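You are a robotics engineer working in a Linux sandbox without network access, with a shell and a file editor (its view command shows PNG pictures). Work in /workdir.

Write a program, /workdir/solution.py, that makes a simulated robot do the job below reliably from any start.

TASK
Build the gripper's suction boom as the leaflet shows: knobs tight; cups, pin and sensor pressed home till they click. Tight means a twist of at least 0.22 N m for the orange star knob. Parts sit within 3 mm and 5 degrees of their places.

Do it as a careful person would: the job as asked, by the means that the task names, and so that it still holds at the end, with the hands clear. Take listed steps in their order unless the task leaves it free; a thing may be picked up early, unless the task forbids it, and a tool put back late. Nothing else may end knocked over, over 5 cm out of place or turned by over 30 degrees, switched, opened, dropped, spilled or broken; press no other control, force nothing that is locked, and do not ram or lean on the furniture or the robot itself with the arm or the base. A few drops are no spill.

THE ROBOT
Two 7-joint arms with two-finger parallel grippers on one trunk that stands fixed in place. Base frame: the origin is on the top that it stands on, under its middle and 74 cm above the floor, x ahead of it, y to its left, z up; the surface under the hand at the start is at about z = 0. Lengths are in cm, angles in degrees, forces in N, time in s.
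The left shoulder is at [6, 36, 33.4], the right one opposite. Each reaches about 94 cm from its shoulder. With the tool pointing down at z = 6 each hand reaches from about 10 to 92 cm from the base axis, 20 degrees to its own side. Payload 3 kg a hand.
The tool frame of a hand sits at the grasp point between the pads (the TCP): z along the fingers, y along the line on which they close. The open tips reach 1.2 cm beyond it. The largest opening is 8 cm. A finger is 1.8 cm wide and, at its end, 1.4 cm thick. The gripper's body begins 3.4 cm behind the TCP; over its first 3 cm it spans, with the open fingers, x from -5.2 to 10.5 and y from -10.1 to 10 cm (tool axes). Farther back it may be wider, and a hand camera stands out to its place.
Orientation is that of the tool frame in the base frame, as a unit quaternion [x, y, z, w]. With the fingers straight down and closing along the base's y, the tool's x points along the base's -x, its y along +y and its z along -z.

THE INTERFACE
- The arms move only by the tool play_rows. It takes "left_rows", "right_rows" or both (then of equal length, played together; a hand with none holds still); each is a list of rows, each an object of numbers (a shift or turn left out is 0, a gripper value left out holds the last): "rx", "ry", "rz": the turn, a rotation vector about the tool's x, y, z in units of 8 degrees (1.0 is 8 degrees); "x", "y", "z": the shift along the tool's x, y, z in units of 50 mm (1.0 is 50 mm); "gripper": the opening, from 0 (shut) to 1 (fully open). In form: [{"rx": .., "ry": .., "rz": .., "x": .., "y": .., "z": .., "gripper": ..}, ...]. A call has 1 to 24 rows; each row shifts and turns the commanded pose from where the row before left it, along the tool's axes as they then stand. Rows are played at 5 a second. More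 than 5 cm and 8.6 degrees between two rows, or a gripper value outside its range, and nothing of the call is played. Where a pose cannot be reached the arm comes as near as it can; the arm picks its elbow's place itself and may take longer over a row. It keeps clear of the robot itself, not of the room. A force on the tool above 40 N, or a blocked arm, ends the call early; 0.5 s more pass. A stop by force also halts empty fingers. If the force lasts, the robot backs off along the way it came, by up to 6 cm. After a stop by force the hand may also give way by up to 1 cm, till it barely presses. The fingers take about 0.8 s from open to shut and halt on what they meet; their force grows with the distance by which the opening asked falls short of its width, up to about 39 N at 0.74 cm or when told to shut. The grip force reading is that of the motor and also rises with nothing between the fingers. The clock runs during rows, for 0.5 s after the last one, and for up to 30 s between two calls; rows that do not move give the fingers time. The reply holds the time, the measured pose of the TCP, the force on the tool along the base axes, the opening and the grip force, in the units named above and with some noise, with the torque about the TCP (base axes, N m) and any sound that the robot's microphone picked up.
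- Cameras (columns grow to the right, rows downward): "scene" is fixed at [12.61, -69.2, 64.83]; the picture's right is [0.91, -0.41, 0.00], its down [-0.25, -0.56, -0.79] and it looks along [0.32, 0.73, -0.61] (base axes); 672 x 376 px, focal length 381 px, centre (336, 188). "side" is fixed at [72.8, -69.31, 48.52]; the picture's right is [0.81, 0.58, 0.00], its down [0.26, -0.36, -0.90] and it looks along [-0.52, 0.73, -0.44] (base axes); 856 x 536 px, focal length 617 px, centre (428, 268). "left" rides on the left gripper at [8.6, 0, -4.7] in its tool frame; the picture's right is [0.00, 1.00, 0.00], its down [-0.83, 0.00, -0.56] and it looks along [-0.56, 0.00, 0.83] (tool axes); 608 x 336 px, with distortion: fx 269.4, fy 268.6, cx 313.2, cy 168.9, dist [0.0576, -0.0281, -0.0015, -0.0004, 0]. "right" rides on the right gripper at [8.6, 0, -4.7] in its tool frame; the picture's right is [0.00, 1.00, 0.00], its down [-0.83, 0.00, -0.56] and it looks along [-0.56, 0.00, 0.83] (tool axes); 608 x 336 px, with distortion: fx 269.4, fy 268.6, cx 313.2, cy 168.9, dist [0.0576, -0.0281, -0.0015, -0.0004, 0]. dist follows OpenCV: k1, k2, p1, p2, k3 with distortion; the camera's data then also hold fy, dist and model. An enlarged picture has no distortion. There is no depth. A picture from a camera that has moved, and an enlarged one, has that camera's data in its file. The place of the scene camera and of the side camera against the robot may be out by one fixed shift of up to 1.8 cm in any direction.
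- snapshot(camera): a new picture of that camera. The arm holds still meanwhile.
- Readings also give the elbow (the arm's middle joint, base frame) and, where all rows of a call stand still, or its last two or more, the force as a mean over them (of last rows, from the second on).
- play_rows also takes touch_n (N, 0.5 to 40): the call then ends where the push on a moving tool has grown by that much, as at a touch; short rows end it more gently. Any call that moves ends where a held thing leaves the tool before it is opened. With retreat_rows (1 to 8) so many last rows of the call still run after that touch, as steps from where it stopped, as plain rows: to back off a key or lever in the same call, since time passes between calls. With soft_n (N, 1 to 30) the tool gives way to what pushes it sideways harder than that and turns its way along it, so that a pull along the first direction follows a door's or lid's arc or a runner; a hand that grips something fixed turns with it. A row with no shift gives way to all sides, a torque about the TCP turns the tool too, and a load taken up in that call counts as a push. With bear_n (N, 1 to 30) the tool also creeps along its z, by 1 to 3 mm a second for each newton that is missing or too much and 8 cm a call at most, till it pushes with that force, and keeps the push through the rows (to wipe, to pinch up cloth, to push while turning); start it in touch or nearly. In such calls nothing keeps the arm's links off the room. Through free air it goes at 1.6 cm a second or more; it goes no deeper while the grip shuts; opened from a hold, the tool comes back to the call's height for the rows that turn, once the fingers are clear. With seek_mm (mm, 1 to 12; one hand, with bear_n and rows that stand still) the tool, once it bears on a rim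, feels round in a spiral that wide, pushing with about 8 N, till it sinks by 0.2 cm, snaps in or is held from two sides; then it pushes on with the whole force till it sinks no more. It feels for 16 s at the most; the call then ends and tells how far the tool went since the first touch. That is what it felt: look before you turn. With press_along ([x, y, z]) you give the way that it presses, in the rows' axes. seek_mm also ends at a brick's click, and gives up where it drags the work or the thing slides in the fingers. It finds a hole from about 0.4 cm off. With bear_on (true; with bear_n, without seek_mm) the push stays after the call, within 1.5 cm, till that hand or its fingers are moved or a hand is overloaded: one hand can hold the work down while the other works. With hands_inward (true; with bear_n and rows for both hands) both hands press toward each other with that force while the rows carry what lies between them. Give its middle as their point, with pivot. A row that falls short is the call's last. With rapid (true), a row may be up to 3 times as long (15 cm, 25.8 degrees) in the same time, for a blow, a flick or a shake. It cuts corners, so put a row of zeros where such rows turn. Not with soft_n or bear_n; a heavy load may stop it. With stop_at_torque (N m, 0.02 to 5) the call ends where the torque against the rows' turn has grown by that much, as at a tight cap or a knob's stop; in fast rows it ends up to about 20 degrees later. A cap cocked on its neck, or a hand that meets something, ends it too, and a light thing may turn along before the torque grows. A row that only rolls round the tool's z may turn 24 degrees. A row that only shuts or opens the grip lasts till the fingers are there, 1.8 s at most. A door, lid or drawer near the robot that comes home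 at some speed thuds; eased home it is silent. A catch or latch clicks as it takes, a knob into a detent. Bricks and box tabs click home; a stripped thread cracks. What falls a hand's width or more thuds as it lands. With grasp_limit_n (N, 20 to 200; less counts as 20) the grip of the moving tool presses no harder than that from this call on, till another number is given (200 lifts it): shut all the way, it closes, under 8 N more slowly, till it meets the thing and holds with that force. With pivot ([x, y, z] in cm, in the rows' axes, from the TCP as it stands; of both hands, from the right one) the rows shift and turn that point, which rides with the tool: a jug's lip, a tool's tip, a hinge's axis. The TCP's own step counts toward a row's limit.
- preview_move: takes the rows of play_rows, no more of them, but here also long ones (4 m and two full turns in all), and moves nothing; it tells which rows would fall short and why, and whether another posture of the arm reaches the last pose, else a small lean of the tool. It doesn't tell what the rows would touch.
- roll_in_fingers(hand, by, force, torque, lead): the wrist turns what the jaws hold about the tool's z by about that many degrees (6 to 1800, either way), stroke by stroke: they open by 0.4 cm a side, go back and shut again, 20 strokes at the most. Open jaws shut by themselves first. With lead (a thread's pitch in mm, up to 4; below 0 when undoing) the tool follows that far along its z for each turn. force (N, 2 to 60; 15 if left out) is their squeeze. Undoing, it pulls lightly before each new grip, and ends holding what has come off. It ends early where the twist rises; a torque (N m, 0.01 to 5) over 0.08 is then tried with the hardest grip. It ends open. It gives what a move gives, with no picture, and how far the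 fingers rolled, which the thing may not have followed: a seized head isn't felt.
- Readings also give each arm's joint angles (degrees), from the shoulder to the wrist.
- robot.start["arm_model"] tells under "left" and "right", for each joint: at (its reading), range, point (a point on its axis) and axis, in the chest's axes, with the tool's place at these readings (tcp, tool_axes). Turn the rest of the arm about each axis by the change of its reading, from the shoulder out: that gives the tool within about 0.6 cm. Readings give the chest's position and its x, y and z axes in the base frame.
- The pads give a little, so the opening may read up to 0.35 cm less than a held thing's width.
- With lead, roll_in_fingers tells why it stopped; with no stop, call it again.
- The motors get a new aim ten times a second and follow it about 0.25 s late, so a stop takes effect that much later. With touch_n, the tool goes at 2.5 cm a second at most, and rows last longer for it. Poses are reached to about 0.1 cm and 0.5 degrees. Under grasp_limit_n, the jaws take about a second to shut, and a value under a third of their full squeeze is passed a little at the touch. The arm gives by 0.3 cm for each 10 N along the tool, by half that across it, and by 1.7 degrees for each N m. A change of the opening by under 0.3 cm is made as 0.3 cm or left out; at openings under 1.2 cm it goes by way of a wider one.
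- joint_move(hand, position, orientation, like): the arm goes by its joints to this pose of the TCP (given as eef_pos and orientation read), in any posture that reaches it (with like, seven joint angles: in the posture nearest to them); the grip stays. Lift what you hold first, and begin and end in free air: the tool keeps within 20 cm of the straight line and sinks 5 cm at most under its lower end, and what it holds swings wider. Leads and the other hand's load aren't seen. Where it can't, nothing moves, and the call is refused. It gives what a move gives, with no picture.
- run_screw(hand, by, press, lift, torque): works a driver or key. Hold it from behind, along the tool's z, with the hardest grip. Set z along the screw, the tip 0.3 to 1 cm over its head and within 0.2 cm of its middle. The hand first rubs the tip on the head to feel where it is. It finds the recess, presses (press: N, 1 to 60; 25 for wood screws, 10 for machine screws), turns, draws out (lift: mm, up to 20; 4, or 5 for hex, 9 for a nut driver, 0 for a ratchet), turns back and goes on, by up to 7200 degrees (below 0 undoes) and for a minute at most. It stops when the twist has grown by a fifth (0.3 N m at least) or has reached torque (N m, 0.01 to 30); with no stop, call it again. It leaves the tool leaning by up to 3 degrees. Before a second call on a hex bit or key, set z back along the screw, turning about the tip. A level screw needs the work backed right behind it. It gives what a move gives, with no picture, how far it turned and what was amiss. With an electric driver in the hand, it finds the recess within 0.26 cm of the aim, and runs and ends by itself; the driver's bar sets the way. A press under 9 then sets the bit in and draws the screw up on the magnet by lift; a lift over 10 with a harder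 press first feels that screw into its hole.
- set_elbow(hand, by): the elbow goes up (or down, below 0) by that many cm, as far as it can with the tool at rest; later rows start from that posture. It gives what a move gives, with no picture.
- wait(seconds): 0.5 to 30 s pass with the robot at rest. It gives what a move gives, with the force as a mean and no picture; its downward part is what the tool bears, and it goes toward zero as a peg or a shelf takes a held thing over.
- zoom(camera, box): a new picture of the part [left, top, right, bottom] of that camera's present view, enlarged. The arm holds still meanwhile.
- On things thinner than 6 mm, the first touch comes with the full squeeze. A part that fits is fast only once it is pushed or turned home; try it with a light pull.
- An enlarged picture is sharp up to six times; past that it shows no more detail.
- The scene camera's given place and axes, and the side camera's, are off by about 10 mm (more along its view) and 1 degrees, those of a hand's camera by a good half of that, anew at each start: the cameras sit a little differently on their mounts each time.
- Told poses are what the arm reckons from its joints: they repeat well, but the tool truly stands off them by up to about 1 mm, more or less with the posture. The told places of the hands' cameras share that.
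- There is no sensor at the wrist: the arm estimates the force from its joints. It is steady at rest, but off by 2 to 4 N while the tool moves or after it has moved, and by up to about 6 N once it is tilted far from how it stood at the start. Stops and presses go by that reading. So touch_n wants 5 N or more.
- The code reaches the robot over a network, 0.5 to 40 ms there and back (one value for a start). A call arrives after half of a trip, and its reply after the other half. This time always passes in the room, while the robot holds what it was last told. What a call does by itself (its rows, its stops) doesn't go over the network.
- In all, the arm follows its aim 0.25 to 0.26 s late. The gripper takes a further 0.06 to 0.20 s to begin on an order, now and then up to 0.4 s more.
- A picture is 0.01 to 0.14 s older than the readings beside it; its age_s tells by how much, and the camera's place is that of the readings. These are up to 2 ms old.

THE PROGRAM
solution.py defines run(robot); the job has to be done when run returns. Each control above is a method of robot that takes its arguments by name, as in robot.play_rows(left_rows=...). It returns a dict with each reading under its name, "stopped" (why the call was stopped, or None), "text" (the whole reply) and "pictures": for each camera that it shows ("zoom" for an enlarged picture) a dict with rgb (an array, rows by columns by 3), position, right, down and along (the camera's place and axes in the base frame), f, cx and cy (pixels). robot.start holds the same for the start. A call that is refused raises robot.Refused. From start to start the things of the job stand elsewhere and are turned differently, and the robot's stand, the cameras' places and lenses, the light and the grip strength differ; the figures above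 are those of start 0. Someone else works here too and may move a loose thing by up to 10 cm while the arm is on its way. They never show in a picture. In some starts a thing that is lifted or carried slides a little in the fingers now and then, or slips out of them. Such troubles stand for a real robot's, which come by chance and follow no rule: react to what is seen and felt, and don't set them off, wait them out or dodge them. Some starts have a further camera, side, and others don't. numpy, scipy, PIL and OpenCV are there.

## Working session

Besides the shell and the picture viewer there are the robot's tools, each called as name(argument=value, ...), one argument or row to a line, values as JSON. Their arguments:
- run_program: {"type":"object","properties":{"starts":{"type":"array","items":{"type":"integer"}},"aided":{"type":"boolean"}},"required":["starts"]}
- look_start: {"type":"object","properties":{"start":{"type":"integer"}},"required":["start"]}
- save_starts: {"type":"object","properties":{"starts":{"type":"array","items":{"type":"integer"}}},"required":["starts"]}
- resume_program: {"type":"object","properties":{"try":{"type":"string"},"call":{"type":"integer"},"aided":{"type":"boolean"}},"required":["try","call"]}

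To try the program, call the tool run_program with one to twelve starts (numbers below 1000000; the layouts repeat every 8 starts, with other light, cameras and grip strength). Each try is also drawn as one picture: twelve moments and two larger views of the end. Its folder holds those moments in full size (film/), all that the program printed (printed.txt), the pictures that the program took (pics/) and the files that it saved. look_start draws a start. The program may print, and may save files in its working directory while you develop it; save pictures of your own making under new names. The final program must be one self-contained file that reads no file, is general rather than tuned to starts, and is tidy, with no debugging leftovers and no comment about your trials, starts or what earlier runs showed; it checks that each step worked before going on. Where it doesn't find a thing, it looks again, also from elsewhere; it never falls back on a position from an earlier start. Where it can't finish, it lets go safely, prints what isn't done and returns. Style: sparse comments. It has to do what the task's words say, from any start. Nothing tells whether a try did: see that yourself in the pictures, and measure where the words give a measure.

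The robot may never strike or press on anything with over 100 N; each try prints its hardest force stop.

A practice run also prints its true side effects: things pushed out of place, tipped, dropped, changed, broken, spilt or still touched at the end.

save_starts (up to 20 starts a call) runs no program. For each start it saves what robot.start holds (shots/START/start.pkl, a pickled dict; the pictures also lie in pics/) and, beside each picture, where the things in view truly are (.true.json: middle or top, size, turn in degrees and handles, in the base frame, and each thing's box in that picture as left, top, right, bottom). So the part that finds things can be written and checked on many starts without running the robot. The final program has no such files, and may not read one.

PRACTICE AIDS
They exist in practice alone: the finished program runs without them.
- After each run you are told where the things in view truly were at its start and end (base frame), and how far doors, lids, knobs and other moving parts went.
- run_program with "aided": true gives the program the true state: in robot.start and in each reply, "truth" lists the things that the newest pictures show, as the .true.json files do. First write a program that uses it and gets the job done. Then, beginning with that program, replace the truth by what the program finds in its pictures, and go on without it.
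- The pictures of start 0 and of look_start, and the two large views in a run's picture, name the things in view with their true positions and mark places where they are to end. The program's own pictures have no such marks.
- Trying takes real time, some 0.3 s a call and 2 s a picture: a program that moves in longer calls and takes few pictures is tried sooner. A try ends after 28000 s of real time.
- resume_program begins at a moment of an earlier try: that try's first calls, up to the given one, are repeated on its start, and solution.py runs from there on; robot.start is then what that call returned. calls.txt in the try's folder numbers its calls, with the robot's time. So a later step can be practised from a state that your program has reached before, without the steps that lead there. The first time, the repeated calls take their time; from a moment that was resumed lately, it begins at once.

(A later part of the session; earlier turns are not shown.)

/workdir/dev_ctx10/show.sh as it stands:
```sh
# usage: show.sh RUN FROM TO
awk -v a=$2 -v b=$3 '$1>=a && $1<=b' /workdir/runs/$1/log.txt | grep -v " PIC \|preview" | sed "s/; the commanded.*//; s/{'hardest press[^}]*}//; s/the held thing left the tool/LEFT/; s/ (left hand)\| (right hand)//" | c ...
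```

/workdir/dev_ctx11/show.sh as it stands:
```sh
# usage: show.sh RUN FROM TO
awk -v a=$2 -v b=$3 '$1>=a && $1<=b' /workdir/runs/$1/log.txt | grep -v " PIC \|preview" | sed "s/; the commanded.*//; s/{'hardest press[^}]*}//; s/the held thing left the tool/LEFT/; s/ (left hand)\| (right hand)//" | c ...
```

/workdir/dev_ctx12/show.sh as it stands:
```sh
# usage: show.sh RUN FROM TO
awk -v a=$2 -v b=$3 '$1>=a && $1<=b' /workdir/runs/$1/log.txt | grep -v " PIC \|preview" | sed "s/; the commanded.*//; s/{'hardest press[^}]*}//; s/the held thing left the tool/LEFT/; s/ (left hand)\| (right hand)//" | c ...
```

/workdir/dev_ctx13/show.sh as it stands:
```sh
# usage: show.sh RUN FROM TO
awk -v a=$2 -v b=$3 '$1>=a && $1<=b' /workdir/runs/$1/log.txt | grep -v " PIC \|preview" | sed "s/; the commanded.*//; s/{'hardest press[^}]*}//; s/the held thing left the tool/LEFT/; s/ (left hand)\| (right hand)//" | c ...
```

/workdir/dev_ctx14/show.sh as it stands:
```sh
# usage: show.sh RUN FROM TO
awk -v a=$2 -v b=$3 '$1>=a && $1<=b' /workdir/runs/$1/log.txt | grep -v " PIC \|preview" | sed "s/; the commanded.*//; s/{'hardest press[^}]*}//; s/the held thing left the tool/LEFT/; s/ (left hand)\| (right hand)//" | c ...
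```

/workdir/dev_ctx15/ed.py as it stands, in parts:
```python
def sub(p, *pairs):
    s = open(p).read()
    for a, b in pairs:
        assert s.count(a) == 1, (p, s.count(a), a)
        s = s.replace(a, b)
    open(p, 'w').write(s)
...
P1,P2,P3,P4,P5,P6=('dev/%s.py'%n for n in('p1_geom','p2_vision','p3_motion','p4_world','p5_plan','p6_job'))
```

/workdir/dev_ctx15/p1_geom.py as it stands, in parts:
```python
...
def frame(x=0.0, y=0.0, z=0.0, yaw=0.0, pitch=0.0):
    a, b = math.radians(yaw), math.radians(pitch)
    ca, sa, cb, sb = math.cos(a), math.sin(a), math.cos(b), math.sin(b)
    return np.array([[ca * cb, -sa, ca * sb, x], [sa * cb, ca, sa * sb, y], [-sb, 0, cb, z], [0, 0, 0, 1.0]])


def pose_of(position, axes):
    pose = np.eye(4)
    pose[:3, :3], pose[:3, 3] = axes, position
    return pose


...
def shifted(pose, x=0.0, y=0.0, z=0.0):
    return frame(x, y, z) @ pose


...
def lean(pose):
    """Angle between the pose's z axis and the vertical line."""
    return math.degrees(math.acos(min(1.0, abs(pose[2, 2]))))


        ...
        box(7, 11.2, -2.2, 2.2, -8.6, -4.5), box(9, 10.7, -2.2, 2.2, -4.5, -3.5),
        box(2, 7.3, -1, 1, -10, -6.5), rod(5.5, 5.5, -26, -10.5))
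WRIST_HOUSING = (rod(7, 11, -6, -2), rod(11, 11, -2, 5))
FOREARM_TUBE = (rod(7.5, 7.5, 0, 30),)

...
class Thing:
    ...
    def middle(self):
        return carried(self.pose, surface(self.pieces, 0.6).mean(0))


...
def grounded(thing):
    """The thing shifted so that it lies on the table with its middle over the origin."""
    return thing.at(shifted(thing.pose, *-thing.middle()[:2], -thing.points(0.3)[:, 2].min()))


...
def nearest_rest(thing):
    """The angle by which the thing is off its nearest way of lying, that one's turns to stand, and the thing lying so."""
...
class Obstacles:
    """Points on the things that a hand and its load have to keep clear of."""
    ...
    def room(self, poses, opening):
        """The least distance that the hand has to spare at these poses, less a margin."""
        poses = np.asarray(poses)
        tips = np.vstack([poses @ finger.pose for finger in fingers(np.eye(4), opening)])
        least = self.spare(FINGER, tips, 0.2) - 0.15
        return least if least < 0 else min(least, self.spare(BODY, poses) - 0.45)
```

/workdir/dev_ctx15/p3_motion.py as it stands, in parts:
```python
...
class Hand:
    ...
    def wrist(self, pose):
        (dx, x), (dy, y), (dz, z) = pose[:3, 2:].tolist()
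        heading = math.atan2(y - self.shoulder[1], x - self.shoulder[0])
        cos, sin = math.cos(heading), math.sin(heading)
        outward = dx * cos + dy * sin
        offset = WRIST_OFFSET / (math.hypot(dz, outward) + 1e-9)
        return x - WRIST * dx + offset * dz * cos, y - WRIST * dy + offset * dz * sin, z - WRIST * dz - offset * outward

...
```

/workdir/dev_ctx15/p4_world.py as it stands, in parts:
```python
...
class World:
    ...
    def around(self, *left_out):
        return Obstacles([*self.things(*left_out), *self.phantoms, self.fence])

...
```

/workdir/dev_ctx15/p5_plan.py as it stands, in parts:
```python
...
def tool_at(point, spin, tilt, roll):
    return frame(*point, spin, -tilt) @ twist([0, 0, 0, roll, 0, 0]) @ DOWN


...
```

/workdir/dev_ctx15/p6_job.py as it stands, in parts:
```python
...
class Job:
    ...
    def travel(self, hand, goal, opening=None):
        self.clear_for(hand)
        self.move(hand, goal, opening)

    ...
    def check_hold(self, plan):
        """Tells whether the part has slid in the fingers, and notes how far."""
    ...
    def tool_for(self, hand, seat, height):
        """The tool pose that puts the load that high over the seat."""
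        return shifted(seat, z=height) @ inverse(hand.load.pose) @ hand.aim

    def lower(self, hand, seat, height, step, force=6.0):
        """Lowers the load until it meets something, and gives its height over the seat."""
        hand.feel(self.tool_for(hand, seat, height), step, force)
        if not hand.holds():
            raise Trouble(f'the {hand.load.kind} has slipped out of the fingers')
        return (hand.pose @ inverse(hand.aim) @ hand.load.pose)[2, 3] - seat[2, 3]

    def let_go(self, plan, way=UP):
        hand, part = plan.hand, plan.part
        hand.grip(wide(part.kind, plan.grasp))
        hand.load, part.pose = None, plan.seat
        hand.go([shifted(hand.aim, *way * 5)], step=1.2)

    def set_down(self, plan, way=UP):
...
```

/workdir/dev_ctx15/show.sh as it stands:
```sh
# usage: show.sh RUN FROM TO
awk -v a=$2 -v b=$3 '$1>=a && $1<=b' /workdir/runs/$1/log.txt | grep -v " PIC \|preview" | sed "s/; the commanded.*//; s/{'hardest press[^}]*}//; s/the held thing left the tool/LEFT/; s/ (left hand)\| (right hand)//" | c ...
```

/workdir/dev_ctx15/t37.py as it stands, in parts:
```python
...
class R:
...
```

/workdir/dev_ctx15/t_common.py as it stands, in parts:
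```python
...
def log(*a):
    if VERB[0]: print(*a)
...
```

```bash
cd /workdir && sed -n 401,800p dev/p6_job.py
```

```text
        log('NOTE', part.kind, carried(result.motion, part.middle()) - part.middle(), np.round(result[1:], 2))
        part.pieces = SHAPES[part.kind]
        hand.look = marked(part.moved(motion), picture).moved(inverse(picture.tool))
        # Along the pads the view from above is better than this slanted one.
        doubtful = 0 if grasp.skew or grasp.hold else np.clip((inverse(pivot) @ motion @ pivot)[0, 3], -0.15, 0.15)
        check_truth(part.at(shifted(motion @ part.pose, *-doubtful * pivot[:3, 0])), picture)
        part.pose = hand.aim @ inverse(picture.tool) @ shifted(motion @ part.pose, *-doubtful * pivot[:3, 0])

    def check_hold(self, plan):
        """Tells whether the part has slid in the fingers, and notes how far."""
        hand, part = plan.hand, plan.part
        if not hand.holds():
            raise Trouble(f'the {part.kind} has slipped out of the fingers')
        before = part.pose
        picture = hand.picture([part.moved(hand.pose @ inverse(hand.aim))], 1.5)
        seen, pivot = hand.look.moved(picture.tool), levelled(picture.tool)
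        spreads = [(0.2 * k, 0.03, 0.25 * k, 0.3 * k, 3 * k, 2 * k * (part.kind == 'arm')) for k in (0.15, 1, 2, 4)]
        still, *slides = (fit([seen], [picture], [], spread, pivot, 14) for spread in spreads)
        slid = max(slides, key=lambda slide: slide.edge)
        log('HOLD', part.kind, np.round(still[1:], 2), (inverse(pivot) @ slid.motion @ pivot)[:3, 3], turn_between(np.eye(4), inverse(pivot) @ slid.motion @ pivot), np.round(slid[1:], 2))
        check_truth(part.moved(picture.tool @ inverse(hand.aim)), picture)
        if slid.edge > max(0.25, 1.25 * still.edge):
            slide = inverse(picture.tool) @ slid.motion @ picture.tool
            move([hand.look], slide)
            move([part], hand.aim @ slide @ inverse(hand.aim))
            log('SLID')
            check_truth(part.moved(picture.tool @ inverse(hand.aim)), picture)
        return gap(part.pose, before) > 0.1

    def tool_for(self, hand, seat, height):
        """The tool pose that puts the load that high over the seat."""
        return shifted(seat, z=height) @ inverse(hand.load.pose) @ hand.aim

    def lower(self, hand, seat, height, step, force=6.0):
        """Lowers the load until it meets something, and gives its height over the seat."""
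        hand.feel(self.tool_for(hand, seat, height), step, force)
        if not hand.holds():
            raise Trouble(f'the {hand.load.kind} has slipped out of the fingers')
        return (hand.pose @ inverse(hand.aim) @ hand.load.pose)[2, 3] - seat[2, 3]

    def let_go(self, plan, way=UP):
        hand, part = plan.hand, plan.part
        hand.grip(wide(part.kind, plan.grasp))
        hand.load, part.pose = None, plan.seat
        hand.go([shifted(hand.aim, *way * 5)], step=1.2)

    def set_down(self, plan, way=UP):
        hand, part, made_up = plan.hand, plan.part, bool(plan.grasp.hold)
        self.travel(hand, self.tool_for(hand, shifted(plan.seat, *way * 3), 0))
        if not made_up:
            self.check_hold(plan)
        if self.lower(hand, shifted(plan.seat, *way * 0.8), 0, 0.5, 10) < 0.3:
            self.lower(hand, plan.seat, -0.1 if made_up else 0.05, 0.06)
        if made_up:
            self.doubts.append(nearest_rest(part.at(plan.seat))[2])
        else:
            self.world.loose.append(part)
        self.let_go(plan, -hand.aim[:3, 2] if made_up else way)

    def insert(self, plan, fasten=None):
        """Brings the part down onto its seat, feeling round for the way in; fasten(plan, height) tells whether it took."""
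        hand, part, seat = plan.hand, plan.part, plan.seat
        clear, stop = ENTRY[part.kind]
        self.travel(hand, self.tool_for(hand, seat, HOVER[part.kind]))
        misses = 0
        for attempt in range(4 if part.kind == 'knob' else 16):
            hand.go([self.tool_for(hand, seat, HOVER[part.kind])], step=1.0, rest=2)
            if self.check_hold(plan):
                if misses and part.kind == 'knob':
                    raise Trouble('the knob has tipped in the fingers')
                misses = 0
            aim = shifted(seat, *carried(frame(yaw=137.5 * attempt), (0.07 * math.sqrt(misses), 0, 0)))
            height = self.lower(hand, aim, clear + 0.6, 0.5, 10)
            hand.sounds.clear()
            if height < clear + 0.9:
                height = self.lower(hand, aim, stop - 0.7, 0.1)
            log('HEIGHT', part.kind, attempt, round(height, 2))
            if stop - 0.4 < height < clear + 0.3 and (fasten(plan, height) if fasten else height < stop + 0.4):
                return
            hand.go([shifted(hand.aim, z=max(0.5, clear + 0.6 - height))], step=0.3, rest=0)
            misses += 1
        raise Trouble(f'the {part.kind} does not go onto its seat')

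    @staticmethod
    def press_home(plan, height):
        """Pushes harder and harder until the part clicks, but only lightly while it may stand on a rim."""
        hand = plan.hand
        start = hand.aim
        for depth in np.arange(0.3, 3.2, 0.3):
            if 'snap' in hand.sounds or not hand.play(between(hand.aim, shifted(start, z=-depth), 0.1), rest=0):
                break
            sunk = start[2, 3] - hand.pose[2, 3]
            if depth - sunk > (0.8 if height - sunk > 0.45 else 2.0) or height - sunk < -0.8:
                break
        hand.play(between(hand.aim, shifted(hand.pose, z=-0.1), 0.3))
        return hand.sounds[-1:] == ['snap']

    @staticmethod
    def start_thread(plan, _height=None):
        """Gives the knob a first turn under a light push, and tries it with a light pull."""
        hand = plan.hand
        axis = frame(*plan.part.pose[:3, 3])
        steps = [(-0.12, -FIRST_TURN * k / 4) for k in range(5)] + [(0, -FIRST_TURN)]
        hand.play([axis @ frame(z=z, yaw=yaw) @ inverse(axis) @ hand.aim for z, yaw in steps])
        start, before = hand.aim, hand.pose[2, 3]
        hand.play(between(start, shifted(start, z=0.48), 0.12), rest=2)
        risen = hand.pose[2, 3] - before
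        log('PULL', round(risen, 2))
        hand.play(between(hand.aim, start, 0.25))
        return risen < 0.25

    def screw_down(self, plan):
        """Turns the knob stroke by stroke until it twists the jaws apart, and tells whether it did."""
        hand, grasp = plan.hand, plan.grasp
        axis = frame(*(plan.part.pose + hand.pose - hand.aim)[:2, 3], plan.seat[2, 3] + ENTRY['knob'][1])
        hold = pose_of((0, 0, 0), plan.seat[:3, :3]) @ held_at(grasp)
        hand.load = None

        def swing(start, end, lead):
            yaws = np.linspace(start, end, max(1, math.ceil(abs(end - start) / 8)) + 1)[1:]
            return [axis @ frame(z=-FEED * (turned + lead * (yaw - start)), yaw=-yaw) @ hold for yaw in yaws]

        def turn_to(mark, lead):
            """Gives the angle that the hand got to."""
            if hand.play(swing(at, mark, lead), rest=1 - lead):
                return mark
            mishaps.append(mark)
            return mark + wrap(-heading_of(hand.pose @ inverse(hold)) - mark)

        turned, at, mishaps = 0, wrap(heading_of(plan.seat) - heading_of(plan.part.pose)), []
        square = (at + grasp.spin) % 60
        while turned < THREAD + 800 and len(mishaps) < 12:
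            hand.grip(wide('knob', grasp))
            at = turn_to(square, 0)
            if at != square:
                continue
            hand.grip(0, grasp_limit_n=24)
            snug = hand.opening
            if snug < 2.6:
                raise Trouble('the knob has come off its stud')
            if snug > 3.1:
                mishaps.append(square)
                square = (square + (-1) ** len(mishaps) * np.interp(snug, [*KNOB_WIDTHS.values()], [*KNOB_WIDTHS])) % 60
                log('ASKANCE', snug, square)
                continue
            late = turned + grasp.stroke > THREAD - 400
            for mark in np.linspace(square, grasp.stroke, math.ceil((grasp.stroke - square) / 30) + 1 if late else 2)[1:]:
                reached = turn_to(mark, 1)
                turned, at = turned + reached - at, reached
                if late and hand.opening > snug + 0.15:
                    log('TIGHT', turned, hand.opening - snug)
                    return True
                if at != mark:
                    break
            log('STROKE', turned, snug, hand.opening)
            square = at % 60
        return False

    def confirm(self, plan):
        """Looks whether the part has stayed on its seat."""
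        part = plan.part
        picture = plan.hand.picture([part])
        guesses = variants(part)[:2 if part.kind == 'knob' else 1]
        spread = (0.15, 0.15, 0.15, 0, 0, 10 * (part.kind == 'knob'))
        _, result = best_fit(guesses, [picture], self.world.things(part), spread)
        log('CONFIRM', part.kind, _[0].middle() - part.middle(), np.round(result[1:], 2))
        check_truth(part, picture)
        if not convincing(part.kind, result, 0.75):
            self.examine(plan.hand, part)

    def mount(self, plan, step):
        kind = plan.part.kind
        if not on_stud(plan.part, plan.seat):
            self.insert(plan, {'knob': self.start_thread, **dict.fromkeys(('cup', *RODS), self.press_home)}.get(kind))
        try:
            if kind == 'knob' and not self.screw_down(plan):
                self.remarks.append(f'the knob on stud {step.stud} was not felt to come tight')
            self.mounted[step] = plan.part
            self.world.fitted.append(plan.part)
        finally:
            self.let_go(plan)
        self.confirm(plan)

    def relocate(self, plan, planner):
        plan = self.approach(plan, lambda: planner().indirect([plan.hand]))
        if plan.grasp.use == 'drag':
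            self.drag(plan)
        else:
            self.take(plan)
            self.set_down(plan)

    def brooms(self, part):
        """Sweeps with the fingers and with the pin or else the sensor, each with the plans for taking that."""
        world = self.world
        yield zip(Broom(self.hands, world, part).sweeps(), repeat(None))
        rods = [thing for thing in world.loose + world.fitted if thing.kind in RODS and upright(thing) and thing is not part]
        for tool, tilt in product(sorted(rods, key=lambda thing: thing.kind)[:1], (0, -24, 24, 35, -45)):
            choice = [grasp._replace(z=HANDLES[tool.kind][-1][2]) for grasp in grasps(tool.kind) if grasp.tilt == tilt]

            def taking(hand, tool=tool, choice=choice):
                return (plan._replace(seat=tool.pose) for plan in plans([hand], tool, world.around(tool), anywhere, choice))

            if hands := [hand for hand in self.hands if next(taking(hand), None)]:
                yield zip(Broom(hands, world, part, tool, choice[0]).sweeps(), repeat(taking))

    def sweep(self, part):
        """Pushes a part that no grip gets at into the open."""
        for sweep, taking in islice(heapq.merge(*self.brooms(part), key=lambda pair: bool(pair[1]) - pair[0].gain), 40):
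            hand, (outer, start, end) = sweep.hand, sweep.poses
            self.clear_for(hand)
            if hand.reaches([*hand.arc(hand.aim, outer), start, end]):
                if not taking or (plan := self.first_reachable(taking(hand))):
                    break
        else:
            self.doubt(part)
            self.blanks.append(part)
            raise Stuck(f'no hand can get at the {part.kind}')
        log('SWEEP', part.kind, hand.side, taking and plan.grasp.tilt, round(sweep.gain, 1), part.middle(), '->', part.at(sweep.outcome).middle(), 'lean', round(lean(start)), start[:3, 3], end[:3, 3])
        if taking:
            if plan.part in self.world.fitted:
                self.mounted = {step: thing for step, thing in self.mounted.items() if thing is not plan.part}
                self.world.fitted.remove(plan.part)
                self.world.loose.append(plan.part)
            self.take(self.approach(plan, lambda: taking(hand)))
        self.travel(hand, outer, None if taking else SHUT)
        self.doubt(part)
        if not hand.feel(start, 0.5, 8):
            if not hand.feel(end, 0.4, 8):
                part.pose = sweep.outcome
            hand.go([start], step=1.0)
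        hand.go([outer], step=1.0)

    def put_back(self, hand):
        part, origin = hand.load, hand.origin
        step = self.step_at(part.at(origin.seat))
        if step and part.kind in RODS:
            self.mount(origin, step)
        elif origin.seat[2, 3] > 3:
            raise Trouble(f'the {part.kind} does not belong where it was')
        elif upright(part.at(origin.seat)) and origin.seat[2, 3] > 0.3:
            self.insert(origin)
            self.world.loose.append(part)
            self.let_go(origin)
        else:
            self.set_down(origin, origin.way)
            if part in self.world.loose:
                self.doubt(part)

    def lay_aside(self, hand):
        part = hand.load
        for _, place in Planner(self.hands, self.world, part, frame()).places:
            with suppress(Trouble):
                if hand.holds():
                    self.set_down(hand.origin._replace(seat=shifted(grounded(part.at(hand.origin.seat)).pose, *place)))
        if part in self.world.loose:
            self.doubt(part)

    def leave_if_caught(self, hand):
        if hand.bumped and hand.feel(shifted(hand.aim, z=1.5), 0.15, 12) and hand.reply['stopped']:
            self.doubt(hand.load)
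            self.let_go(hand.origin._replace(seat=hand.load.pose))

    def unload(self):
        """Puts what a hand still holds back where it was taken from, or else on a free place."""
        for hand, way in product(self.hands, (self.leave_if_caught, self.put_back, self.lay_aside)):
            if hand.load:
                hand.play([hand.aim], rest=2)
                if hand.holds():
                    with suppress(Trouble):
                        way(hand)
                if not hand.holds():
                    hand.load = None
        if any(hand.load for hand in self.hands):
            raise Stuck('a part could not be put down')

    # the whole job

    def open_steps(self):
        return [step for step in self.steps if self.mounted.get(step) not in self.world.fitted]

    def tidy(self):
        """Stands up a fallen part, or moves one that is in the way or would be shut in; tells whether there was one."""
        world = self.world
        coming = [Thing(step.kind, self.seat(step)) for step in self.open_steps() if step.kind in SYMMETRY]
        for part in sorted((thing for thing in world.loose if self.tidied[thing] < 2), key=self.tidied.__getitem__):
            self.tidied[part] += 1
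            saddle = part.kind in ('arm', 'block')
            seat = next((self.seat(step) for step in self.open_steps() if step.kind == part.kind and saddle),
                        shifted(self.seat(SADDLES[3]), z=6))

            def planner():
                later = [thing for thing in world.things(part) if thing in world.fitted or thing.kind not in ('arm', 'block')]
                return Planner(self.hands, world, part, seat, None if saddle else Obstacles([*later, *coming, world.fence]))

            fallen = not upright(part) and part.kind not in RODS
            on_boom = part.points()[:, 2].min() > 3 and not self.step_at(part)
            at_risk = part.kind in ('knob', 'spring') and any(thing.kind != 'knob' for thing in coming)
            if fallen or on_boom or at_risk and cheapest(planner().direct(self.hands)) > 4:
                plan = self.first_reachable(planner().indirect(self.hands))
                if plan:
                    self.relocate(plan, planner)
                else:
                    self.sweep(part)
                return True
            self.tidied[part] = 2
        return False

    def work_on(self, step, detours):
        """Mounts a part for the step, or else gets one into a better place; tells which it did."""
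        parts = [thing for thing in self.world.loose if thing.kind == step.kind]
        parts = [part for part in parts if self.step_at(part) == step] or parts
        plan = self.first_reachable(self.offers(parts, self.seat(step), detours))
        if not plan:
            self.sweep(parts[0])
            return False

        def planner():
            return Planner(self.hands, self.world, plan.part, self.seat(step))

        if plan.final:
            self.measure(plan.hand, step)
            plan = self.approach(plan, lambda: planner().direct([plan.hand]))
            self.take(plan)
            self.mount(plan, step)
        else:
            self.relocate(plan, planner)
        return plan.final

    def build(self):
        self.survey()
        effort, detours = Counter(), Counter()
        while self.open_steps():
            step = self.open_steps()[0]
            effort[step] += 1
            if effort[step] > 45:
                raise Trouble(f'the {step.kind} could not be brought to stud {step.stud}')
            try:
                self.unload()
                if self.doubts or self.lacking():
                    self.search()
                    effort[step] += 15 * self.stuck()
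                elif not self.tidy():
                    detours[step] += not self.work_on(step, detours[step])
                    self.failed.clear()
            except (Trouble, self.refused) as trouble:
                log('TROUBLE', trouble)
                self.measured = None
                if isinstance(trouble, Stuck):
                    effort[step] += 5
                    if step.kind in RODS:
                        self.steps[-2:] = reversed(self.steps[-2:])

    def finish(self):
        """Lets go of what is still held and takes the hands clear."""
        with suppress(Exception):
            self.unload()
        for hand in self.hands:
            with suppress(Exception):
                if hand.load:
                    hand.feel(shifted(hand.aim, z=-hand.aim[2, 3]), 0.4)
                    self.let_go(hand.origin)
            try:
                self.park(hand)
            except Exception:
                hand.feel(shifted(hand.aim, z=max(0, 25 - hand.aim[2, 3])), 0.5, 10)


def run(robot):
    job = Job(robot)
    try:
        job.build()
    except Exception as trouble:
        log(traceback.format_exc())
        print(f'Stopped: {trouble}')
    job.finish()
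    undone = [f'the {step.kind} at stud {step.stud} is not mounted' for step in job.open_steps()] + job.remarks
    print('Not done: ' + '; '.join(undone) if undone else 'The boom is built.')
```

```bash
cd /workdir && cp -r dev dev_ctx15 && grep -n -i "stopped" runs/053_start9[48]/log.txt | cut -c1-330; grep -n "force" runs/053_start98/log.txt | cut -c1-300 | head; cat dev/ed.py; cat dev/t37.py | head -40
```

```text
runs/053_start94/log.txt:132:134 196    r 9 {'touch_n': 6.0} [35.02, 9.55, 10.16] yaw -0 lean 0 F [0.3, 1.8, -2.1] Tz 0.08 op 1.22 31.3 E [ 15 -20  60] sw 2 q3 -5 stopped in row 5 (right hand): TOUCH 
runs/053_start94/log.txt:169:169 252    l 9 {'touch_n': 6.0} [25.02, -12.54, 10.23] yaw -180 lean 12 F [-0.6, 1.4, 1.6] Tz -0.04 op 1.22 31.1 E [12 20 61] sw 3 q3 1 stopped in row 6 (left hand): TOUCH 
runs/053_start94/log.txt:198:232 293    r 10  [18.54, -1.3, 8.0] yaw 59 lean 0 F [-0.5, -0.6, -0.4] Tz -0.04 op 0.0 24.3 E [ 12 -26  64] sw -4 q3 28 stopped in row 10 (right hand): the held thing left the tool 
runs/053_start94/log.txt:199:232 293 TROUBLE the right hand was stopped: stopped in row 10 (right hand): the held thing left the tool; the commanded pose is now the measured one
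runs/053_start94/log.txt:245:279 360    l 9 {'touch_n': 6.0} [35.03, -23.5, 10.2] yaw -0 lean 0 F [0.0, -0.1, 0.5] Tz 0.07 op 1.22 31.1 E [20 15 54] sw 9 q3 13 stopped in row 5 (left hand): TOUCH 
runs/053_start94/log.txt:263:341 393    r 10 {'bear_n': 9, 'bear_on': True} [33.63, -32.73, 4.4] yaw -58 lean 12 F [0.8, 0.3, -0.5] Tz -0.01 op 0.19 0.1 E [ 18 -33  64] sw 6 q3 -7 stopped in row 3 (right hand): the force on the tool passed its limit at 40 N (the readings are from after the stop) 
runs/053_start94/log.txt:299:394 467    l 9 {'touch_n': 6.0} [31.08, -1.52, 8.41] yaw -179 lean 0 F [0.7, -0.6, 0.6] Tz 0.17 op 3.58 30.5 E [19 26 62] sw 10 q3 30 stopped in row 5 (left hand): TOUCH 
runs/053_start94/log.txt:334:426 508    l 15 {'touch_n': 6.0} [29.99, 9.48, 11.16] yaw -120 lean 0 F [0.8, -0.1, 0.6] Tz 0.06 op 2.98 30.6 E [10 30 65] sw -2 q3 27 stopped in row 8 (left hand): TOUCH 
runs/053_start94/log.txt:576:634 855    l 4  [42.3, 6.7, 8.28] yaw -158 lean 0 F [0.2, 0.3, -0.2] Tz 0.03 op 0.0 19.6 E [20 27 62] sw 4 q3 12 stopped in row 4 (left hand): the held thing left the tool 
runs/053_start94/log.txt:577:634 855 TROUBLE the left hand was stopped: stopped in row 4 (left hand): the held thing left the tool; the commanded pose is now the measured one
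runs/053_start94/log.txt:608:667 910    l 16 {'touch_n': 6.0} [37.96, 39.03, 1.91] yaw -121 lean 1 F [1.3, 1.3, 2.6] Tz 0.08 op 2.4 30.9 E [23 38 61] sw 0 q3 -1 stopped in row 16 (left hand): TOUCH 
runs/053_start94/log.txt:681:741 1032    l 15 {'touch_n': 6.0} [30.03, -1.5, 11.14] yaw -15 lean 0 F [0.0, 0.0, 0.6] Tz 0.16 op 2.98 30.9 E [16 27 63] sw 6 q3 33 stopped in row 10 (left hand): TOUCH 
runs/053_start94/log.txt:792:837 1239    l 15 {'touch_n': 6.0} [29.97, -12.53, 11.14] yaw -119 lean 0 F [1.3, 1.2, 0.5] Tz 0.11 op 3.26 31.3 E [18 21 60] sw 8 q3 20 stopped in row 9 (left hand): TOUCH 
runs/053_start94/log.txt:1011:1021 1552    l 4  [42.08, -9.19, 4.46] yaw 180 lean 0 F [-0.4, -0.2, 10.4] Tz -0.02 op 0.0 23.3 E [26 22 55] sw 16 q3 22 stopped in row 1 (left hand): the held thing left the tool 
runs/053_start94/log.txt:1012:1021 1552 TROUBLE the left hand was stopped: stopped in row 1 (left hand): the held thing left the tool; the commanded pose is now the measured one
runs/053_start94/log.txt:1052:1063 1628    r 16 {'touch_n': 6.0} [55.96, -55.03, 1.38] yaw -58 lean 0 F [0.1, 0.1, 1.5] Tz 0.15 op 3.1 30.2 E [ 28 -45  56] sw -1 q3 2 stopped in row 16 (right hand): TOUCH 
runs/053_start94/log.txt:1087:1099 1684    r 15 {'touch_n': 6.0} [56.0, -51.06, 1.86] yaw 30 lean 39 F [0.4, 1.1, -0.3] Tz 0.11 op 3.33 30.6 E [ 34 -32  50] sw 19 q3 -26 stopped in row 15 (right hand): TOUCH 
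runs/053_start94/log.txt:1121:1134 1730    r 15 {'touch_n': 6.0} [30.0, -23.47, 11.12] yaw 61 lean 12 F [-1.1, -1.2, 0.7] Tz -0.01 op 2.98 30.8 E [  7 -36  66] sw -2 q3 -6 stopped in row 9 (right hand): TOUCH 
runs/053_start94/log.txt:1325:1304 2032    l 9 {'touch_n': 6.0} [35.06, 9.51, 10.58] yaw -45 lean 0 F [-0.9, -0.8, 1.1] Tz 0.19 op 1.98 31.2 E [13 30 65] sw 0 q3 2 stopped in row 6 (left hand): TOUCH 
runs/053_start94/log.txt:1357:1334 2074    l 8 {'touch_n': 6.0} [25.07, -12.6, 10.52] yaw -135 lean 0 F [0.4, 1.3, 0.4] Tz -0.01 op 1.98 30.9 E [16 21 61] sw 7 q3 19 stopped in row 5 (left hand): TOUCH 
runs/053_start94/log.txt:1390:1365 2123    l 9 {'touch_n': 6.0} [34.98, -23.52, 10.65] yaw -134 lean 0 F [0.9, 1.4, 1.6] Tz 0.08 op 1.98 30.8 E [21 15 54] sw 10 q3 15 stopped in row 7 (left hand): TOUCH 
runs/053_start94/log.txt:1424:1398 2174    r 21 {'touch_n': 6.0} [35.07, 9.59, 14.79] yaw 105 lean 0 F [0.5, 0.2, 0.0] Tz 0.17 op 4.03 30.8 E [ 17 -24  62] sw -5 q3 17 stopped in row 12 (right hand): TOUCH 
runs/053_start94/log.txt:1460:1432 2216    r 22 {'touch_n': 6.0} [25.03, -12.49, 14.31] yaw 90 lean 11 F [-0.9, -0.8, -0.1] Tz -0.06 op 3.97 31.0 E [  4 -35  66] sw 4 q3 15 stopped in row 17 (right hand): TOUCH 
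runs/053_start94/log.txt:1493:1463 2253    r 21 {'touch_n': 6.0} [35.07, -23.49, 14.28] yaw 135 lean 12 F [-0.2, -1.9, 0.8] Tz 0.13 op 4.03 30.8 E [  6 -36  66] sw -0 q3 -1 stopped in row 17 (right hand): TOUCH 
runs/053_start94/log.txt:1536:1502 2302    r 24 {'touch_n': 6.0} [35.05, -1.51, 13.15] yaw 90 lean 12 F [-0.8, -0.3, 1.2] Tz -0.11 op 1.79 31.1 E [ 15 -27  63] sw -4 q3 19 stopped in row 21 (right hand): TOUCH 
runs/053_start94/log.txt:1571:1535 2343    r 23 {'touch_n': 6.0} [24.98, -1.5, 14.85] yaw 105 lean 35 F [-1.8, 1.1, -0.6] Tz 0.15 op 1.38 30.8 E [ 13 -25  63] sw -6 q3 30 stopped in row 14 (right hand): TOUCH 
runs/053_start98/log.txt:182:234 276    l 9 {'touch_n': 6.0} [35.15, 19.42, 10.22] yaw 0 lean 0 F [-0.7, 3.7, 6.7] Tz -0.06 op 1.2 33.8 E [11 33 66] sw -0 q3 6 stopped in row 4 (left hand): TOUCH 
runs/053_start98/log.txt:214:264 318    l 9 {'touch_n': 6.0} [24.97, -2.58, 10.22] yaw 180 lean 12 F [1.6, 2.3, -0.1] Tz 0.03 op 1.2 34.0 E [12 25 64] sw 4 q3 6 stopped in row 4 (left hand): TOUCH 
runs/053_start98/log.txt:247:295 364    l 10 {'touch_n': 6.0} [35.11, -13.59, 10.29] yaw -1 lean 35 F [1.5, 2.8, 1.7] Tz 0.17 op 1.19 34.3 E [22 17 54] sw 2 q3 5 stopped in row 5 (left hand): TOUCH 
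runs/053_start98/log.txt:299:347 473    l 20  [24.36, -23.02, 13.8] yaw 177 lean 0 F [1.2, 2.7, 1.3] Tz 0.04 op 2.58 0.0 E [19 18 57] sw 17 q3 31 stopped in row 3 (left hand): the held thing left the tool 
runs/053_start98/log.txt:300:347 473 TROUBLE the left hand was stopped: stopped in row 3 (left hand): the held thing left the tool; the commanded pose is now the measured one
runs/053_start98/log.txt:374:422 622    l 23 {'touch_n': 6.0} [25.94, -37.09, 8.57] yaw 30 lean 47 F [0.5, 4.7, 2.9] Tz 0.25 op 1.33 33.9 E [18  8 43] sw -7 q3 -1 stopped in row 20 (left hand): TOUCH 
runs/053_start98/log.txt:401:489 681    l 4  [14.93, -14.53, 7.58] yaw 137 lean 10 F [1.1, 2.1, 0.1] Tz -0.26 op 0.0 22.1 E [14 17 59] sw 8 q3 19 stopped in row 4 (left hand): the held thing left the tool 
runs/053_start98/log.txt:402:489 681 TROUBLE the left hand was stopped: stopped in row 4 (left hand): the held thing left the tool; the commanded pose is now the measured one
runs/053_start98/log.txt:554:656 900    l 15 {'touch_n': 6.0} [26.91, 50.49, 2.67] yaw -120 lean 24 F [1.3, 2.9, 0.5] Tz 0.09 op 5.59 33.6 E [18 44 63] sw -3 q3 -3 stopped in row 15 (left hand): TOUCH 
runs/053_start98/log.txt:584:711 966    l 15 {'touch_n': 6.0} [37.01, 47.41, 1.58] yaw -60 lean 12 F [0.7, 3.1, -0.2] Tz 0.01 op 5.59 33.8 E [20 47 61] sw 14 q3 19 stopped in row 15 (left hand): TOUCH 
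runs/053_start98/log.txt:668:794 1111    l 10 {'touch_n': 6.0} [27.49, 8.4, 8.4] yaw -1 lean 35 F [1.6, 1.5, 1.2] Tz 0.17 op 3.58 33.7 E [18 28 63] sw 3 q3 23 stopped in row 6 (left hand): TOUCH 
runs/053_start98/log.txt:696:821 1153    r 4  [42.04, -7.1, 8.29] yaw -150 lean 0 F [-1.9, 3.0, 0.7] Tz -0.03 op 0.0 25.4 E [ 23 -32  61] sw -15 q3 38 stopped in row 4 (right hand): the held thing left the tool 
runs/053_start98/log.txt:697:821 1153 TROUBLE the right hand was stopped: stopped in row 4 (right hand): the held thing left the tool; the commanded pose is now the measured one
runs/053_start98/log.txt:737:862 1246    r 3  [55.85, -45.16, 2.51] yaw 45 lean 0 F [0.7, 4.2, 1.9] Tz 0.1 op 2.61 0.0 E [ 28 -39  57] sw 3 q3 -4 stopped in row 1 (right hand): the force on the tool passed its limit at 40 N (the readings are from after the stop) 
runs/053_start98/log.txt:860:985 1485    r 15 {'touch_n': 6.0} [30.04, 19.57, 11.2] yaw -120 lean 0 F [-0.5, 1.9, -0.3] Tz 0.01 op 2.98 34.0 E [ 20 -18  57] sw -12 q3 22 stopped in row 12 (right hand): TOUCH 
runs/053_start98/log.txt:916:1037 1573    r 15 {'touch_n': 6.0} [29.97, 19.47, 11.3] yaw -120 lean 0 F [0.8, 0.4, -1.3] Tz 0.06 op 2.98 34.2 E [ 22 -19  56] sw -19 q3 33 stopped in row 9 (right hand): TOUCH 
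runs/053_start98/log.txt:927:1045 1585    r 15 {'touch_n': 6.0} [30.01, 19.51, 11.39] yaw -120 lean 0 F [0.6, 1.4, 0.6] Tz -0.01 op 2.98 33.7 E [ 22 -20  56] sw -20 q3 33 stopped in row 7 (right hand): TOUCH 
runs/053_start98/log.txt:1056:1156 1816    l 15 {'touch_n': 6.0} [30.12, 8.42, 11.19] yaw -0 lean 0 F [1.6, 2.6, 1.2] Tz 0.02 op 2.98 33.7 E [10 30 65] sw -2 q3 36 stopped in row 8 (left hand): TOUCH 
runs/053_start98/log.txt:1162:1247 2014    l 15 {'touch_n': 6.0} [29.98, -2.62, 11.18] yaw -120 lean 0 F [2.0, 3.2, 1.9] Tz 0.11 op 2.98 34.2 E [14 26 63] sw 3 q3 14 stopped in row 9 (left hand): TOUCH 
runs/053_start98/log.txt:1370:1419 2310    l 15 {'touch_n': 6.0} [30.01, -13.55, 11.18] yaw -135 lean 12 F [1.7, 1.7, 0.7] Tz 0.28 op 3.0 34.2 E [19 22 60] sw 10 q3 27 stopped in row 8 (left hand): TOUCH 
runs/053_start98/log.txt:1587:1598 2624    l 9 {'touch_n': 6.0} [35.12, 19.34, 10.52] yaw -45 lean 0 F [2.1, 2.8, 3.0] Tz 0.21 op 1.99 33.6 E [11 33 66] sw 0 q3 -3 stopped in row 5 (left hand): TOUCH 
runs/053_start98/log.txt:1621:1630 2672    l 8 {'touch_n': 6.0} [24.98, -2.6, 10.66] yaw -136 lean 1 F [1.1, 2.2, 2.9] Tz 0.01 op 1.99 33.9 E [13 26 64] sw 3 q3 21 stopped in row 5 (left hand): TOUCH 
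runs/053_start98/log.txt:1654:1661 2720    l 8 {'touch_n': 6.0} [35.05, -13.65, 10.58] yaw -136 lean 12 F [1.2, 2.5, 2.9] Tz 0.14 op 1.99 34.7 E [19 20 59] sw 3 q3 10 stopped in row 4 (left hand): TOUCH 
runs/053_start98/log.txt:1688:1694 2771    r 21 {'touch_n': 6.0} [35.06, 19.53, 14.22] yaw 105 lean 0 F [-1.0, 1.7, 1.5] Tz 0.07 op 4.05 33.9 E [ 21 -19  57] sw -14 q3 26 stopped in row 15 (right hand): TOUCH 
runs/053_start98/log.txt:1723:1727 2815    r 22 {'touch_n': 6.0} [25.05, -2.49, 14.23] yaw 104 lean 0 F [0.1, 2.4, -0.8] Tz 0.21 op 4.05 33.6 E [  7 -31  66] sw 3 q3 31 stopped in row 18 (right hand): TOUCH 
runs/053_start98/log.txt:1762:1763 2860    r 21 {'touch_n': 6.0} [35.04, -13.51, 14.27] yaw 90 lean 0 F [1.4, 2.1, 1.1] Tz 0.03 op 4.05 33.8 E [  8 -33  66] sw 2 q3 16 stopped in row 16 (right hand): TOUCH 
runs/053_start98/log.txt:1796:1795 2902    r 24 {'touch_n': 6.0} [35.04, 8.51, 13.14] yaw 120 lean 24 F [0.2, -0.1, 0.3] Tz 0.09 op 1.78 33.9 E [ 19 -21  59] sw -12 q3 26 stopped in row 21 (right hand): TOUCH 
runs/053_start98/log.txt:1830:1827 2942    r 23 {'touch_n': 6.0} [24.97, 8.46, 15.0] yaw 45 lean 45 F [-1.1, 0.7, 1.0] Tz 0.09 op 1.38 33.8 E [ 22 -19  56] sw -13 q3 25 stopped in row 13 (right hand): TOUCH 
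737:862 1246    r 3  [55.85, -45.16, 2.51] yaw 45 lean 0 F [0.7, 4.2, 1.9] Tz 0.1 op 2.61 0.0 E [ 28 -39  57] sw 3 q3 -4 stopped in row 1 (right hand): the force on the tool passed its limit at 40 N (the readings are from after the stop) 
def sub(p, *pairs):
    s = open(p).read()
    for a, b in pairs:
        assert s.count(a) == 1, (p, s.count(a), a)
        s = s.replace(a, b)
    open(p, 'w').write(s)
def cut(p, a, b, new):
    s = open(p).read(); i = s.index(a); j = s.index(b, i) if b else len(s)
    open(p, 'w').write(s[:i] + new + s[j:])
P1,P2,P3,P4,P5,P6=('dev/%s.py'%n for n in('p1_geom','p2_vision','p3_motion','p4_world','p5_plan','p6_job'))
exec(open('dev/t_common.py').read()); exec(open('dev/p5_plan.py').read())
def dump(x): return ''
def unplain(v):
    if isinstance(v,tuple) and len(v)==4 and v[0]=='T': return Thing(v[1],v[2],tuple(Piece(*q) for q in v[3]))
    return [unplain(w) for w in v] if isinstance(v,list) else v
class R:
    Refused=Exception
    start=pickle.load(open(sorted(glob.glob('shots/*/start.pkl'))[0],'rb'))
    def preview_move(s,**k): return {'text':''}
def get(f):
    side,start,goal,load,things,opening=unplain(pickle.load(open(f,'rb')))
    h=Hand(R(),side); h.aim=start; h.load=load; h.reply=dict(h.reply); h.reply[side+'_opening']=opening
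    fence=[t for t in things if t.kind=='fence'][0]
    if side=='left': h.elbow_limit=fence.pose[1,3]-9
    return h,start,goal,Obstacles(things),opening
if __name__=='__main__':
  for f in sys.argv[1:]:
    h,start,goal,around,opening=get(f)
    print(f,h.side,h.load and h.load.kind)
    for n,p in (('start',start),('goal',goal)): print(n,xyy(p),h.polar(p),h.strain(p),h.room(around,[p],opening),h.wrist(p),math.dist(h.wrist(p),h.neighbour),math.dist(h.wrist(p),h.shoulder))
    for z in (2,4,6,10,15,20,30,40): p=shifted(start,z=z); print(z,h.strain(p),h.room(around,[p],opening),math.dist(h.wrist(p),h.neighbour),math.dist(h.wrist(p),h.shoulder))
    t=time.time(); r=route(h,goal,around,opening); print('route',r and len(r),time.time()-t)
    if r is None:
        q=np.array([60,20,0,110,0,65,0.]) if h.side=='right' else np.array([0,20,0,110,0,65,0.])
        for k in range(12): q=h.posture(q,start)
        for k in range(3):
            h.reply[h.side+'_joint angles']=q; t=time.time(); e=easier_posture(h,around); print(q,e and (e[0],xyy(e[1])),time.time()-t)
            if not e: break
            q,h.aim=e; r=route(h,goal,around,opening); print('route',r and len(r))
```

```bash
cd /workdir && sh dev/show.sh 053_start94 332 346 260 | cut -c1-260; echo; sh dev/show.sh 053_start98 848 868 260 | cut -c1-260; grep -n "force" runs/053_start9[48]/printed.txt | head
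```

```text
337 387    r 8  [33.78, -32.73, 10.38] yaw -58 lean 12 F [0.5, 0.0, 0.5] Tz 0.06 op 0.19 0.0 E [  8 -37  66] sw -2 q3 -9  
338 387 LAST [0.   0.01] [ 0.57  0.84 43.79]
339 388    r 1  [33.78, -32.73, 10.39] yaw -58 lean 12 F [0.5, 0.0, 0.6] Tz 0.06 op 0.19 0.1 E [  8 -37  66] sw -2 q3 -9  
340 392    r 15 {'touch_n': 8} [33.78, -32.75, 4.57] yaw -58 lean 12 F [-0.2, -1.0, 0.0] Tz 0.15 op 0.19 0.1 E [ 17 -33  64] sw 5 q3 -8  
341 393    r 10 {'bear_n': 9, 'bear_on': True} [33.63, -32.73, 4.4] yaw -58 lean 12 F [0.8, 0.3, -0.5] Tz -0.01 op 0.19 0.1 E [ 18 -33  64] sw 6 q3 -7 stopped in row 3: the force on the tool passed its limit at 40 N (the readings are from after the stop) 
342 398    r 24 {'bear_n': 9, 'bear_on': True} [34.45, -36.14, 4.38] yaw -57 lean 12 F [0.4, 4.2, 8.5] Tz -0.06 op 0.19 0.0 E [ 18 -34  64] sw 6 q3 -11  
343 400    r 7 {'bear_n': 9, 'bear_on': True} [34.6, -36.99, 4.37] yaw -58 lean 12 F [-0.8, 4.3, 9.2] Tz -0.04 op 0.19 0.0 E [ 18 -34  64] sw 6 q3 -12  
344 402    r 7  [34.62, -37.04, 10.2] yaw -58 lean 12 F [1.4, -0.3, -0.3] Tz -0.1 op 0.19 0.0 E [  9 -38  66] sw -2 q3 -17  
346 404    r 6  [35.53, -41.48, 15.27] yaw -60 lean 34 F [0.3, -0.3, -1.2] Tz -0.01 op 0.19 0.0 E [  9 -40  66] sw -3 q3 -27  

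848 1224    r 22  [48.01, -10.62, 8.58] yaw -11 lean 0 F [-1.5, 2.5, 1.0] Tz 0.15 op 3.0 0.0 E [ 20 -26  61] sw 2 q3 -6  
849 1224 LAST [ 0.09 -0.01] [ 0.46  0.92 30.15]
850 1225    r 1  [48.12, -10.58, 8.57] yaw -11 lean 0 F [-0.7, 4.3, 1.1] Tz -0.06 op 3.0 0.0 E [ 20 -26  61] sw 2 q3 -6  
851 1228    r 12 {'touch_n': 8} [48.01, -10.54, 2.56] yaw -11 lean 0 F [-0.5, 2.9, -0.3] Tz -0.04 op 3.0 0.0 E [ 24 -24  58] sw 3 q3 -4  
852 1229    r 2  [48.02, -10.54, 2.59] yaw -11 lean 0 F [-0.4, 2.8, -0.4] Tz -0.04 op 3.0 0.0 E [ 24 -24  58] sw 3 q3 -4  
853 1231    r 3 {'grasp_limit_n': 200} [48.03, -10.54, 2.59] yaw -11 lean 0 F [0.1, 1.2, 1.1] Tz 0.16 op 1.71 34.0 E [ 24 -24  58] sw 3 q3 -4  
854 1231 NOTE knob [0.04 0.05 0.  ] [ 0.39  0.93 21.9 ]
855 1233    r 5  [48.04, -10.58, 4.12] yaw -11 lean 0 F [0.1, 2.1, -0.5] Tz 0.11 op 1.71 34.0 E [ 23 -24  59] sw 2 q3 -4  
856 1234    r 4  [48.06, -10.57, 8.6] yaw -11 lean 0 F [1.0, 2.4, 0.5] Tz 0.06 op 1.71 34.2 E [ 20 -26  61] sw 2 q3 -6  
858 1239    r 24  [55.96, -45.15, 5.52] yaw 45 lean 0 F [1.4, 2.7, 2.3] Tz 0.25 op 1.71 33.6 E [ 26 -39  59] sw 2 q3 -4  
859 1240    r 2  [55.92, -45.14, 5.52] yaw 45 lean 0 F [1.7, 2.3, 0.9] Tz 0.25 op 1.71 33.8 E [ 26 -39  59] sw 2 q3 -4  
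860 1242    r 5 {'touch_n': 10} [55.91, -45.13, 3.34] yaw 45 lean 0 F [-0.3, 2.6, 1.6] Tz 0.06 op 1.71 34.3 E [ 28 -39  58] sw 3 q3 -4  
861 1245    r 15 {'touch_n': 6.0} [55.96, -45.14, 2.61] yaw 45 lean 0 F [0.3, 1.5, 2.8] Tz 0.11 op 1.71 33.9 E [ 28 -39  57] sw 3 q3 -4  
862 1246    r 3  [55.85, -45.16, 2.51] yaw 45 lean 0 F [0.7, 4.2, 1.9] Tz 0.1 op 2.61 0.0 E [ 28 -39  57] sw 3 q3 -4 stopped in row 1: the force on the tool passed its limit at 40 N (the readings are from after the stop) 
863 1248    r 6  [55.9, -45.2, 7.51] yaw 45 lean 0 F [-0.8, 2.3, 1.3] Tz 0.03 op 2.61 0.0 E [ 25 -38  60] sw 3 q3 -6  
865 1251    r 10  [55.74, -45.15, 24.02] yaw 45 lean 0 F [-0.1, 2.8, -1.4] Tz -0.01 op 2.61 0.0 E [ 14 -38  65] sw -0 q3 -7  
867 1253    r 10  [58.32, -41.19, 13.13] yaw 45 lean 34 F [-2.8, 2.0, 0.3] Tz 0.29 op 2.61 0.0 E [ 27 -34  58] sw 1 q3 -6  
```

```bash
cd /workdir && grep -n "refit\| leaflet " runs/053_start102/log.txt runs/053_start103/log.txt | cut -c1-200; python - <<'EOF'
exec(open('dev/ed.py').read())
sub(P1, ("box(2, 7.3, -1, 1, -10, -6.5), rod(5.5, 5.5, -26, -10.5))", "box(2, 7.3, -1, 1, -10, -6.5), rod(5.5, 5.5, -26, -10.5), rod(4.8, 5.5, -29, -26))"),
 ("FOREARM_TUBE = (rod(7.5, 7.5, 0, 30),)", "FOREARM_TUBE = (rod(7.5, 7.5, 0, 30), box(-6, 6, -14.5, 0, -5.5, 14))"))
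sub(P6, ("""    def set_down(self, plan, way=UP):
        hand, part, made_up = plan.hand, plan.part, bool(plan.grasp.hold)
        self.travel(hand, self.tool_for(hand, shifted(plan.seat, *way * 3), 0))
        if not made_up:
            self.check_hold(plan)
        if self.lower(hand, shifted(plan.seat, *way * 0.8), 0, 0.5, 10) < 0.3:
            self.lower(hand, plan.seat, -0.1 if made_up else 0.05, 0.06)
        if made_up:
            self.doubts.append(nearest_rest(part.at(plan.seat))[2])
        else:
            self.world.loose.append(part)
        self.let_go(plan, -hand.aim[:3, 2] if made_up else way)
""", """    def set_down(self, plan, way=UP):
        \"\"\"Puts the load on the table; one that has slid goes down as it hangs if the hand has no room to right it.\"\"\"
        hand, part, made_up = plan.hand, plan.part, bool(plan.grasp.hold)
        self.travel(hand, self.tool_for(hand, shifted(plan.seat, *way * 3), 0))
        slid = not made_up and self.check_hold(plan)
        askew = slid and hand.room(self.world.around(), [self.tool_for(hand, plan.seat, z) for z in (0, 3)], hand.opening) < 0
        if askew:
            log('AS IT HANGS', lean(part.pose))
            plan = plan._replace(seat=shifted(grounded(part).pose, *part.middle()[:2]))
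        if self.lower(hand, shifted(plan.seat, *way * 0.8), 0, 0.5, 10) < 0.3:
            self.lower(hand, plan.seat, -0.1 if made_up else 0.05, 0.06)
        if made_up or askew:
            self.doubts.append(nearest_rest(part.at(plan.seat))[2])
        else:
            self.world.loose.append(part)
        self.let_go(plan, -hand.aim[:3, 2] if made_up else way)
"""))
EOF
cat > dev/t49.py <<'EOF'
__name__='x'
exec(open('dev/t37.py').read())
def stand(x,y,yaw):
    l=Thing('leaflet',frame(x,y,0.3,yaw,30)); p=Thing('plate',shifted(l.pose,z=-0.3)@frame(pitch=-30))
    return Obstacles([l,p,Thing('ribs',p.pose)])
h=Hand(R(),'left')
pose=pose_of((54.36,49.07,5.34),Rotation.from_quat([-0.007,0.925,0.01,-0.38]).as_matrix())
a=stand(53.51,15.07,-2.31)
for dy in (0,1,2,3,4): print('103',dy,h.room(a,[shifted(pose,y=dy)],3.3))
h=Hand(R(),'right')
a=stand(*map(float,sys.argv[1:4]))
for t in (24,35,40,45,49): print('102',t,h.room(a,[tool_at((42.48,-14.7,4.05),30,-t,0)],3.3),h.wrist(tool_at((42.48,-14.7,4.05),30,-t,0)))
EOF
```

```text
runs/053_start102/log.txt:20:28 30 leaflet [52.19 -5.67  0.3  -0.11 30.  ] (0.5641017553268695, 0.9694441920694183, 212.16) 0.8140803408175165
runs/053_start102/log.txt:60:79 100 refit [51.58 -5.65  0.3  -0.05 30.  ]
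runs/053_start103/log.txt:20:28 29 leaflet [53.51 15.07  0.3  -2.31 30.  ] (0.4640691552730586, 0.894811549723543, 235.56) 0.7616246094285396
runs/053_start103/log.txt:63:129 102 refit [54.23 15.12  0.3  -2.38 30.  ]
```

```bash
cd /workdir && sed -i 's/stand(53.51,15.07,-2.31)/stand(54.23,15.12,-2.38)/' dev/t49.py && python dev/t49.py 51.58 -5.65 -0.05
```

```text
103 0 -2.0830078125
103 1 -1.5908203125
103 2 -1.0986328125
103 3 -0.6065673828125
103 4 0.37744140625
102 24 2.0 (42.828180887601626, -14.54242304310325, 26.539640713388106)
102 35 1.723828125 (46.53648500391622, -12.396943676800957, 26.053882858038833)
102 40 0.9689453125 (48.18084703847112, -11.44504521072103, 25.563614577955608)
102 45 -0.6693603515625 (49.781822814675294, -10.517918548381697, 24.909615963872312)
102 49 -1.8572265625 (51.023164117398885, -9.798802156122814, 24.271834892103158)
```

```bash
cd /workdir && cp dev/p1_geom.py tmp/p1_keep.py && sed -i 's/, rod(4.8, 5.5, -29, -26))/)/' dev/p1_geom.py && python dev/t49.py 51.58 -5.65 -0.05 | grep ^102; cp tmp/p1_keep.py dev/p1_geom.py;  sed -i 's/, rod(4.8, 5.5, -29, -26))/, rod(4, 5.5, -28, -26))/' dev/p1_geom.py && python dev/t49.py 51.58 -5.65 -0.05 | grep ^102
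```

```text
102 24 2.0 (42.828180887601626, -14.54242304310325, 26.539640713388106)
102 35 1.708203125 (46.53648500391622, -12.396943676800957, 26.053882858038833)
102 40 1.005078125 (48.18084703847112, -11.44504521072103, 25.563614577955608)
102 45 -0.660693359375 (49.781822814675294, -10.517918548381697, 24.909615963872312)
102 49 -1.8220703125 (51.023164117398885, -9.798802156122814, 24.271834892103158)
102 24 2.0 (42.828180887601626, -14.54242304310325, 26.539640713388106)
102 35 1.6203125 (46.53648500391622, -12.396943676800957, 26.053882858038833)
102 40 0.9083984375 (48.18084703847112, -11.44504521072103, 25.563614577955608)
102 45 -0.592578125 (49.781822814675294, -10.517918548381697, 24.909615963872312)
102 49 -1.721484375 (51.023164117398885, -9.798802156122814, 24.271834892103158)
```

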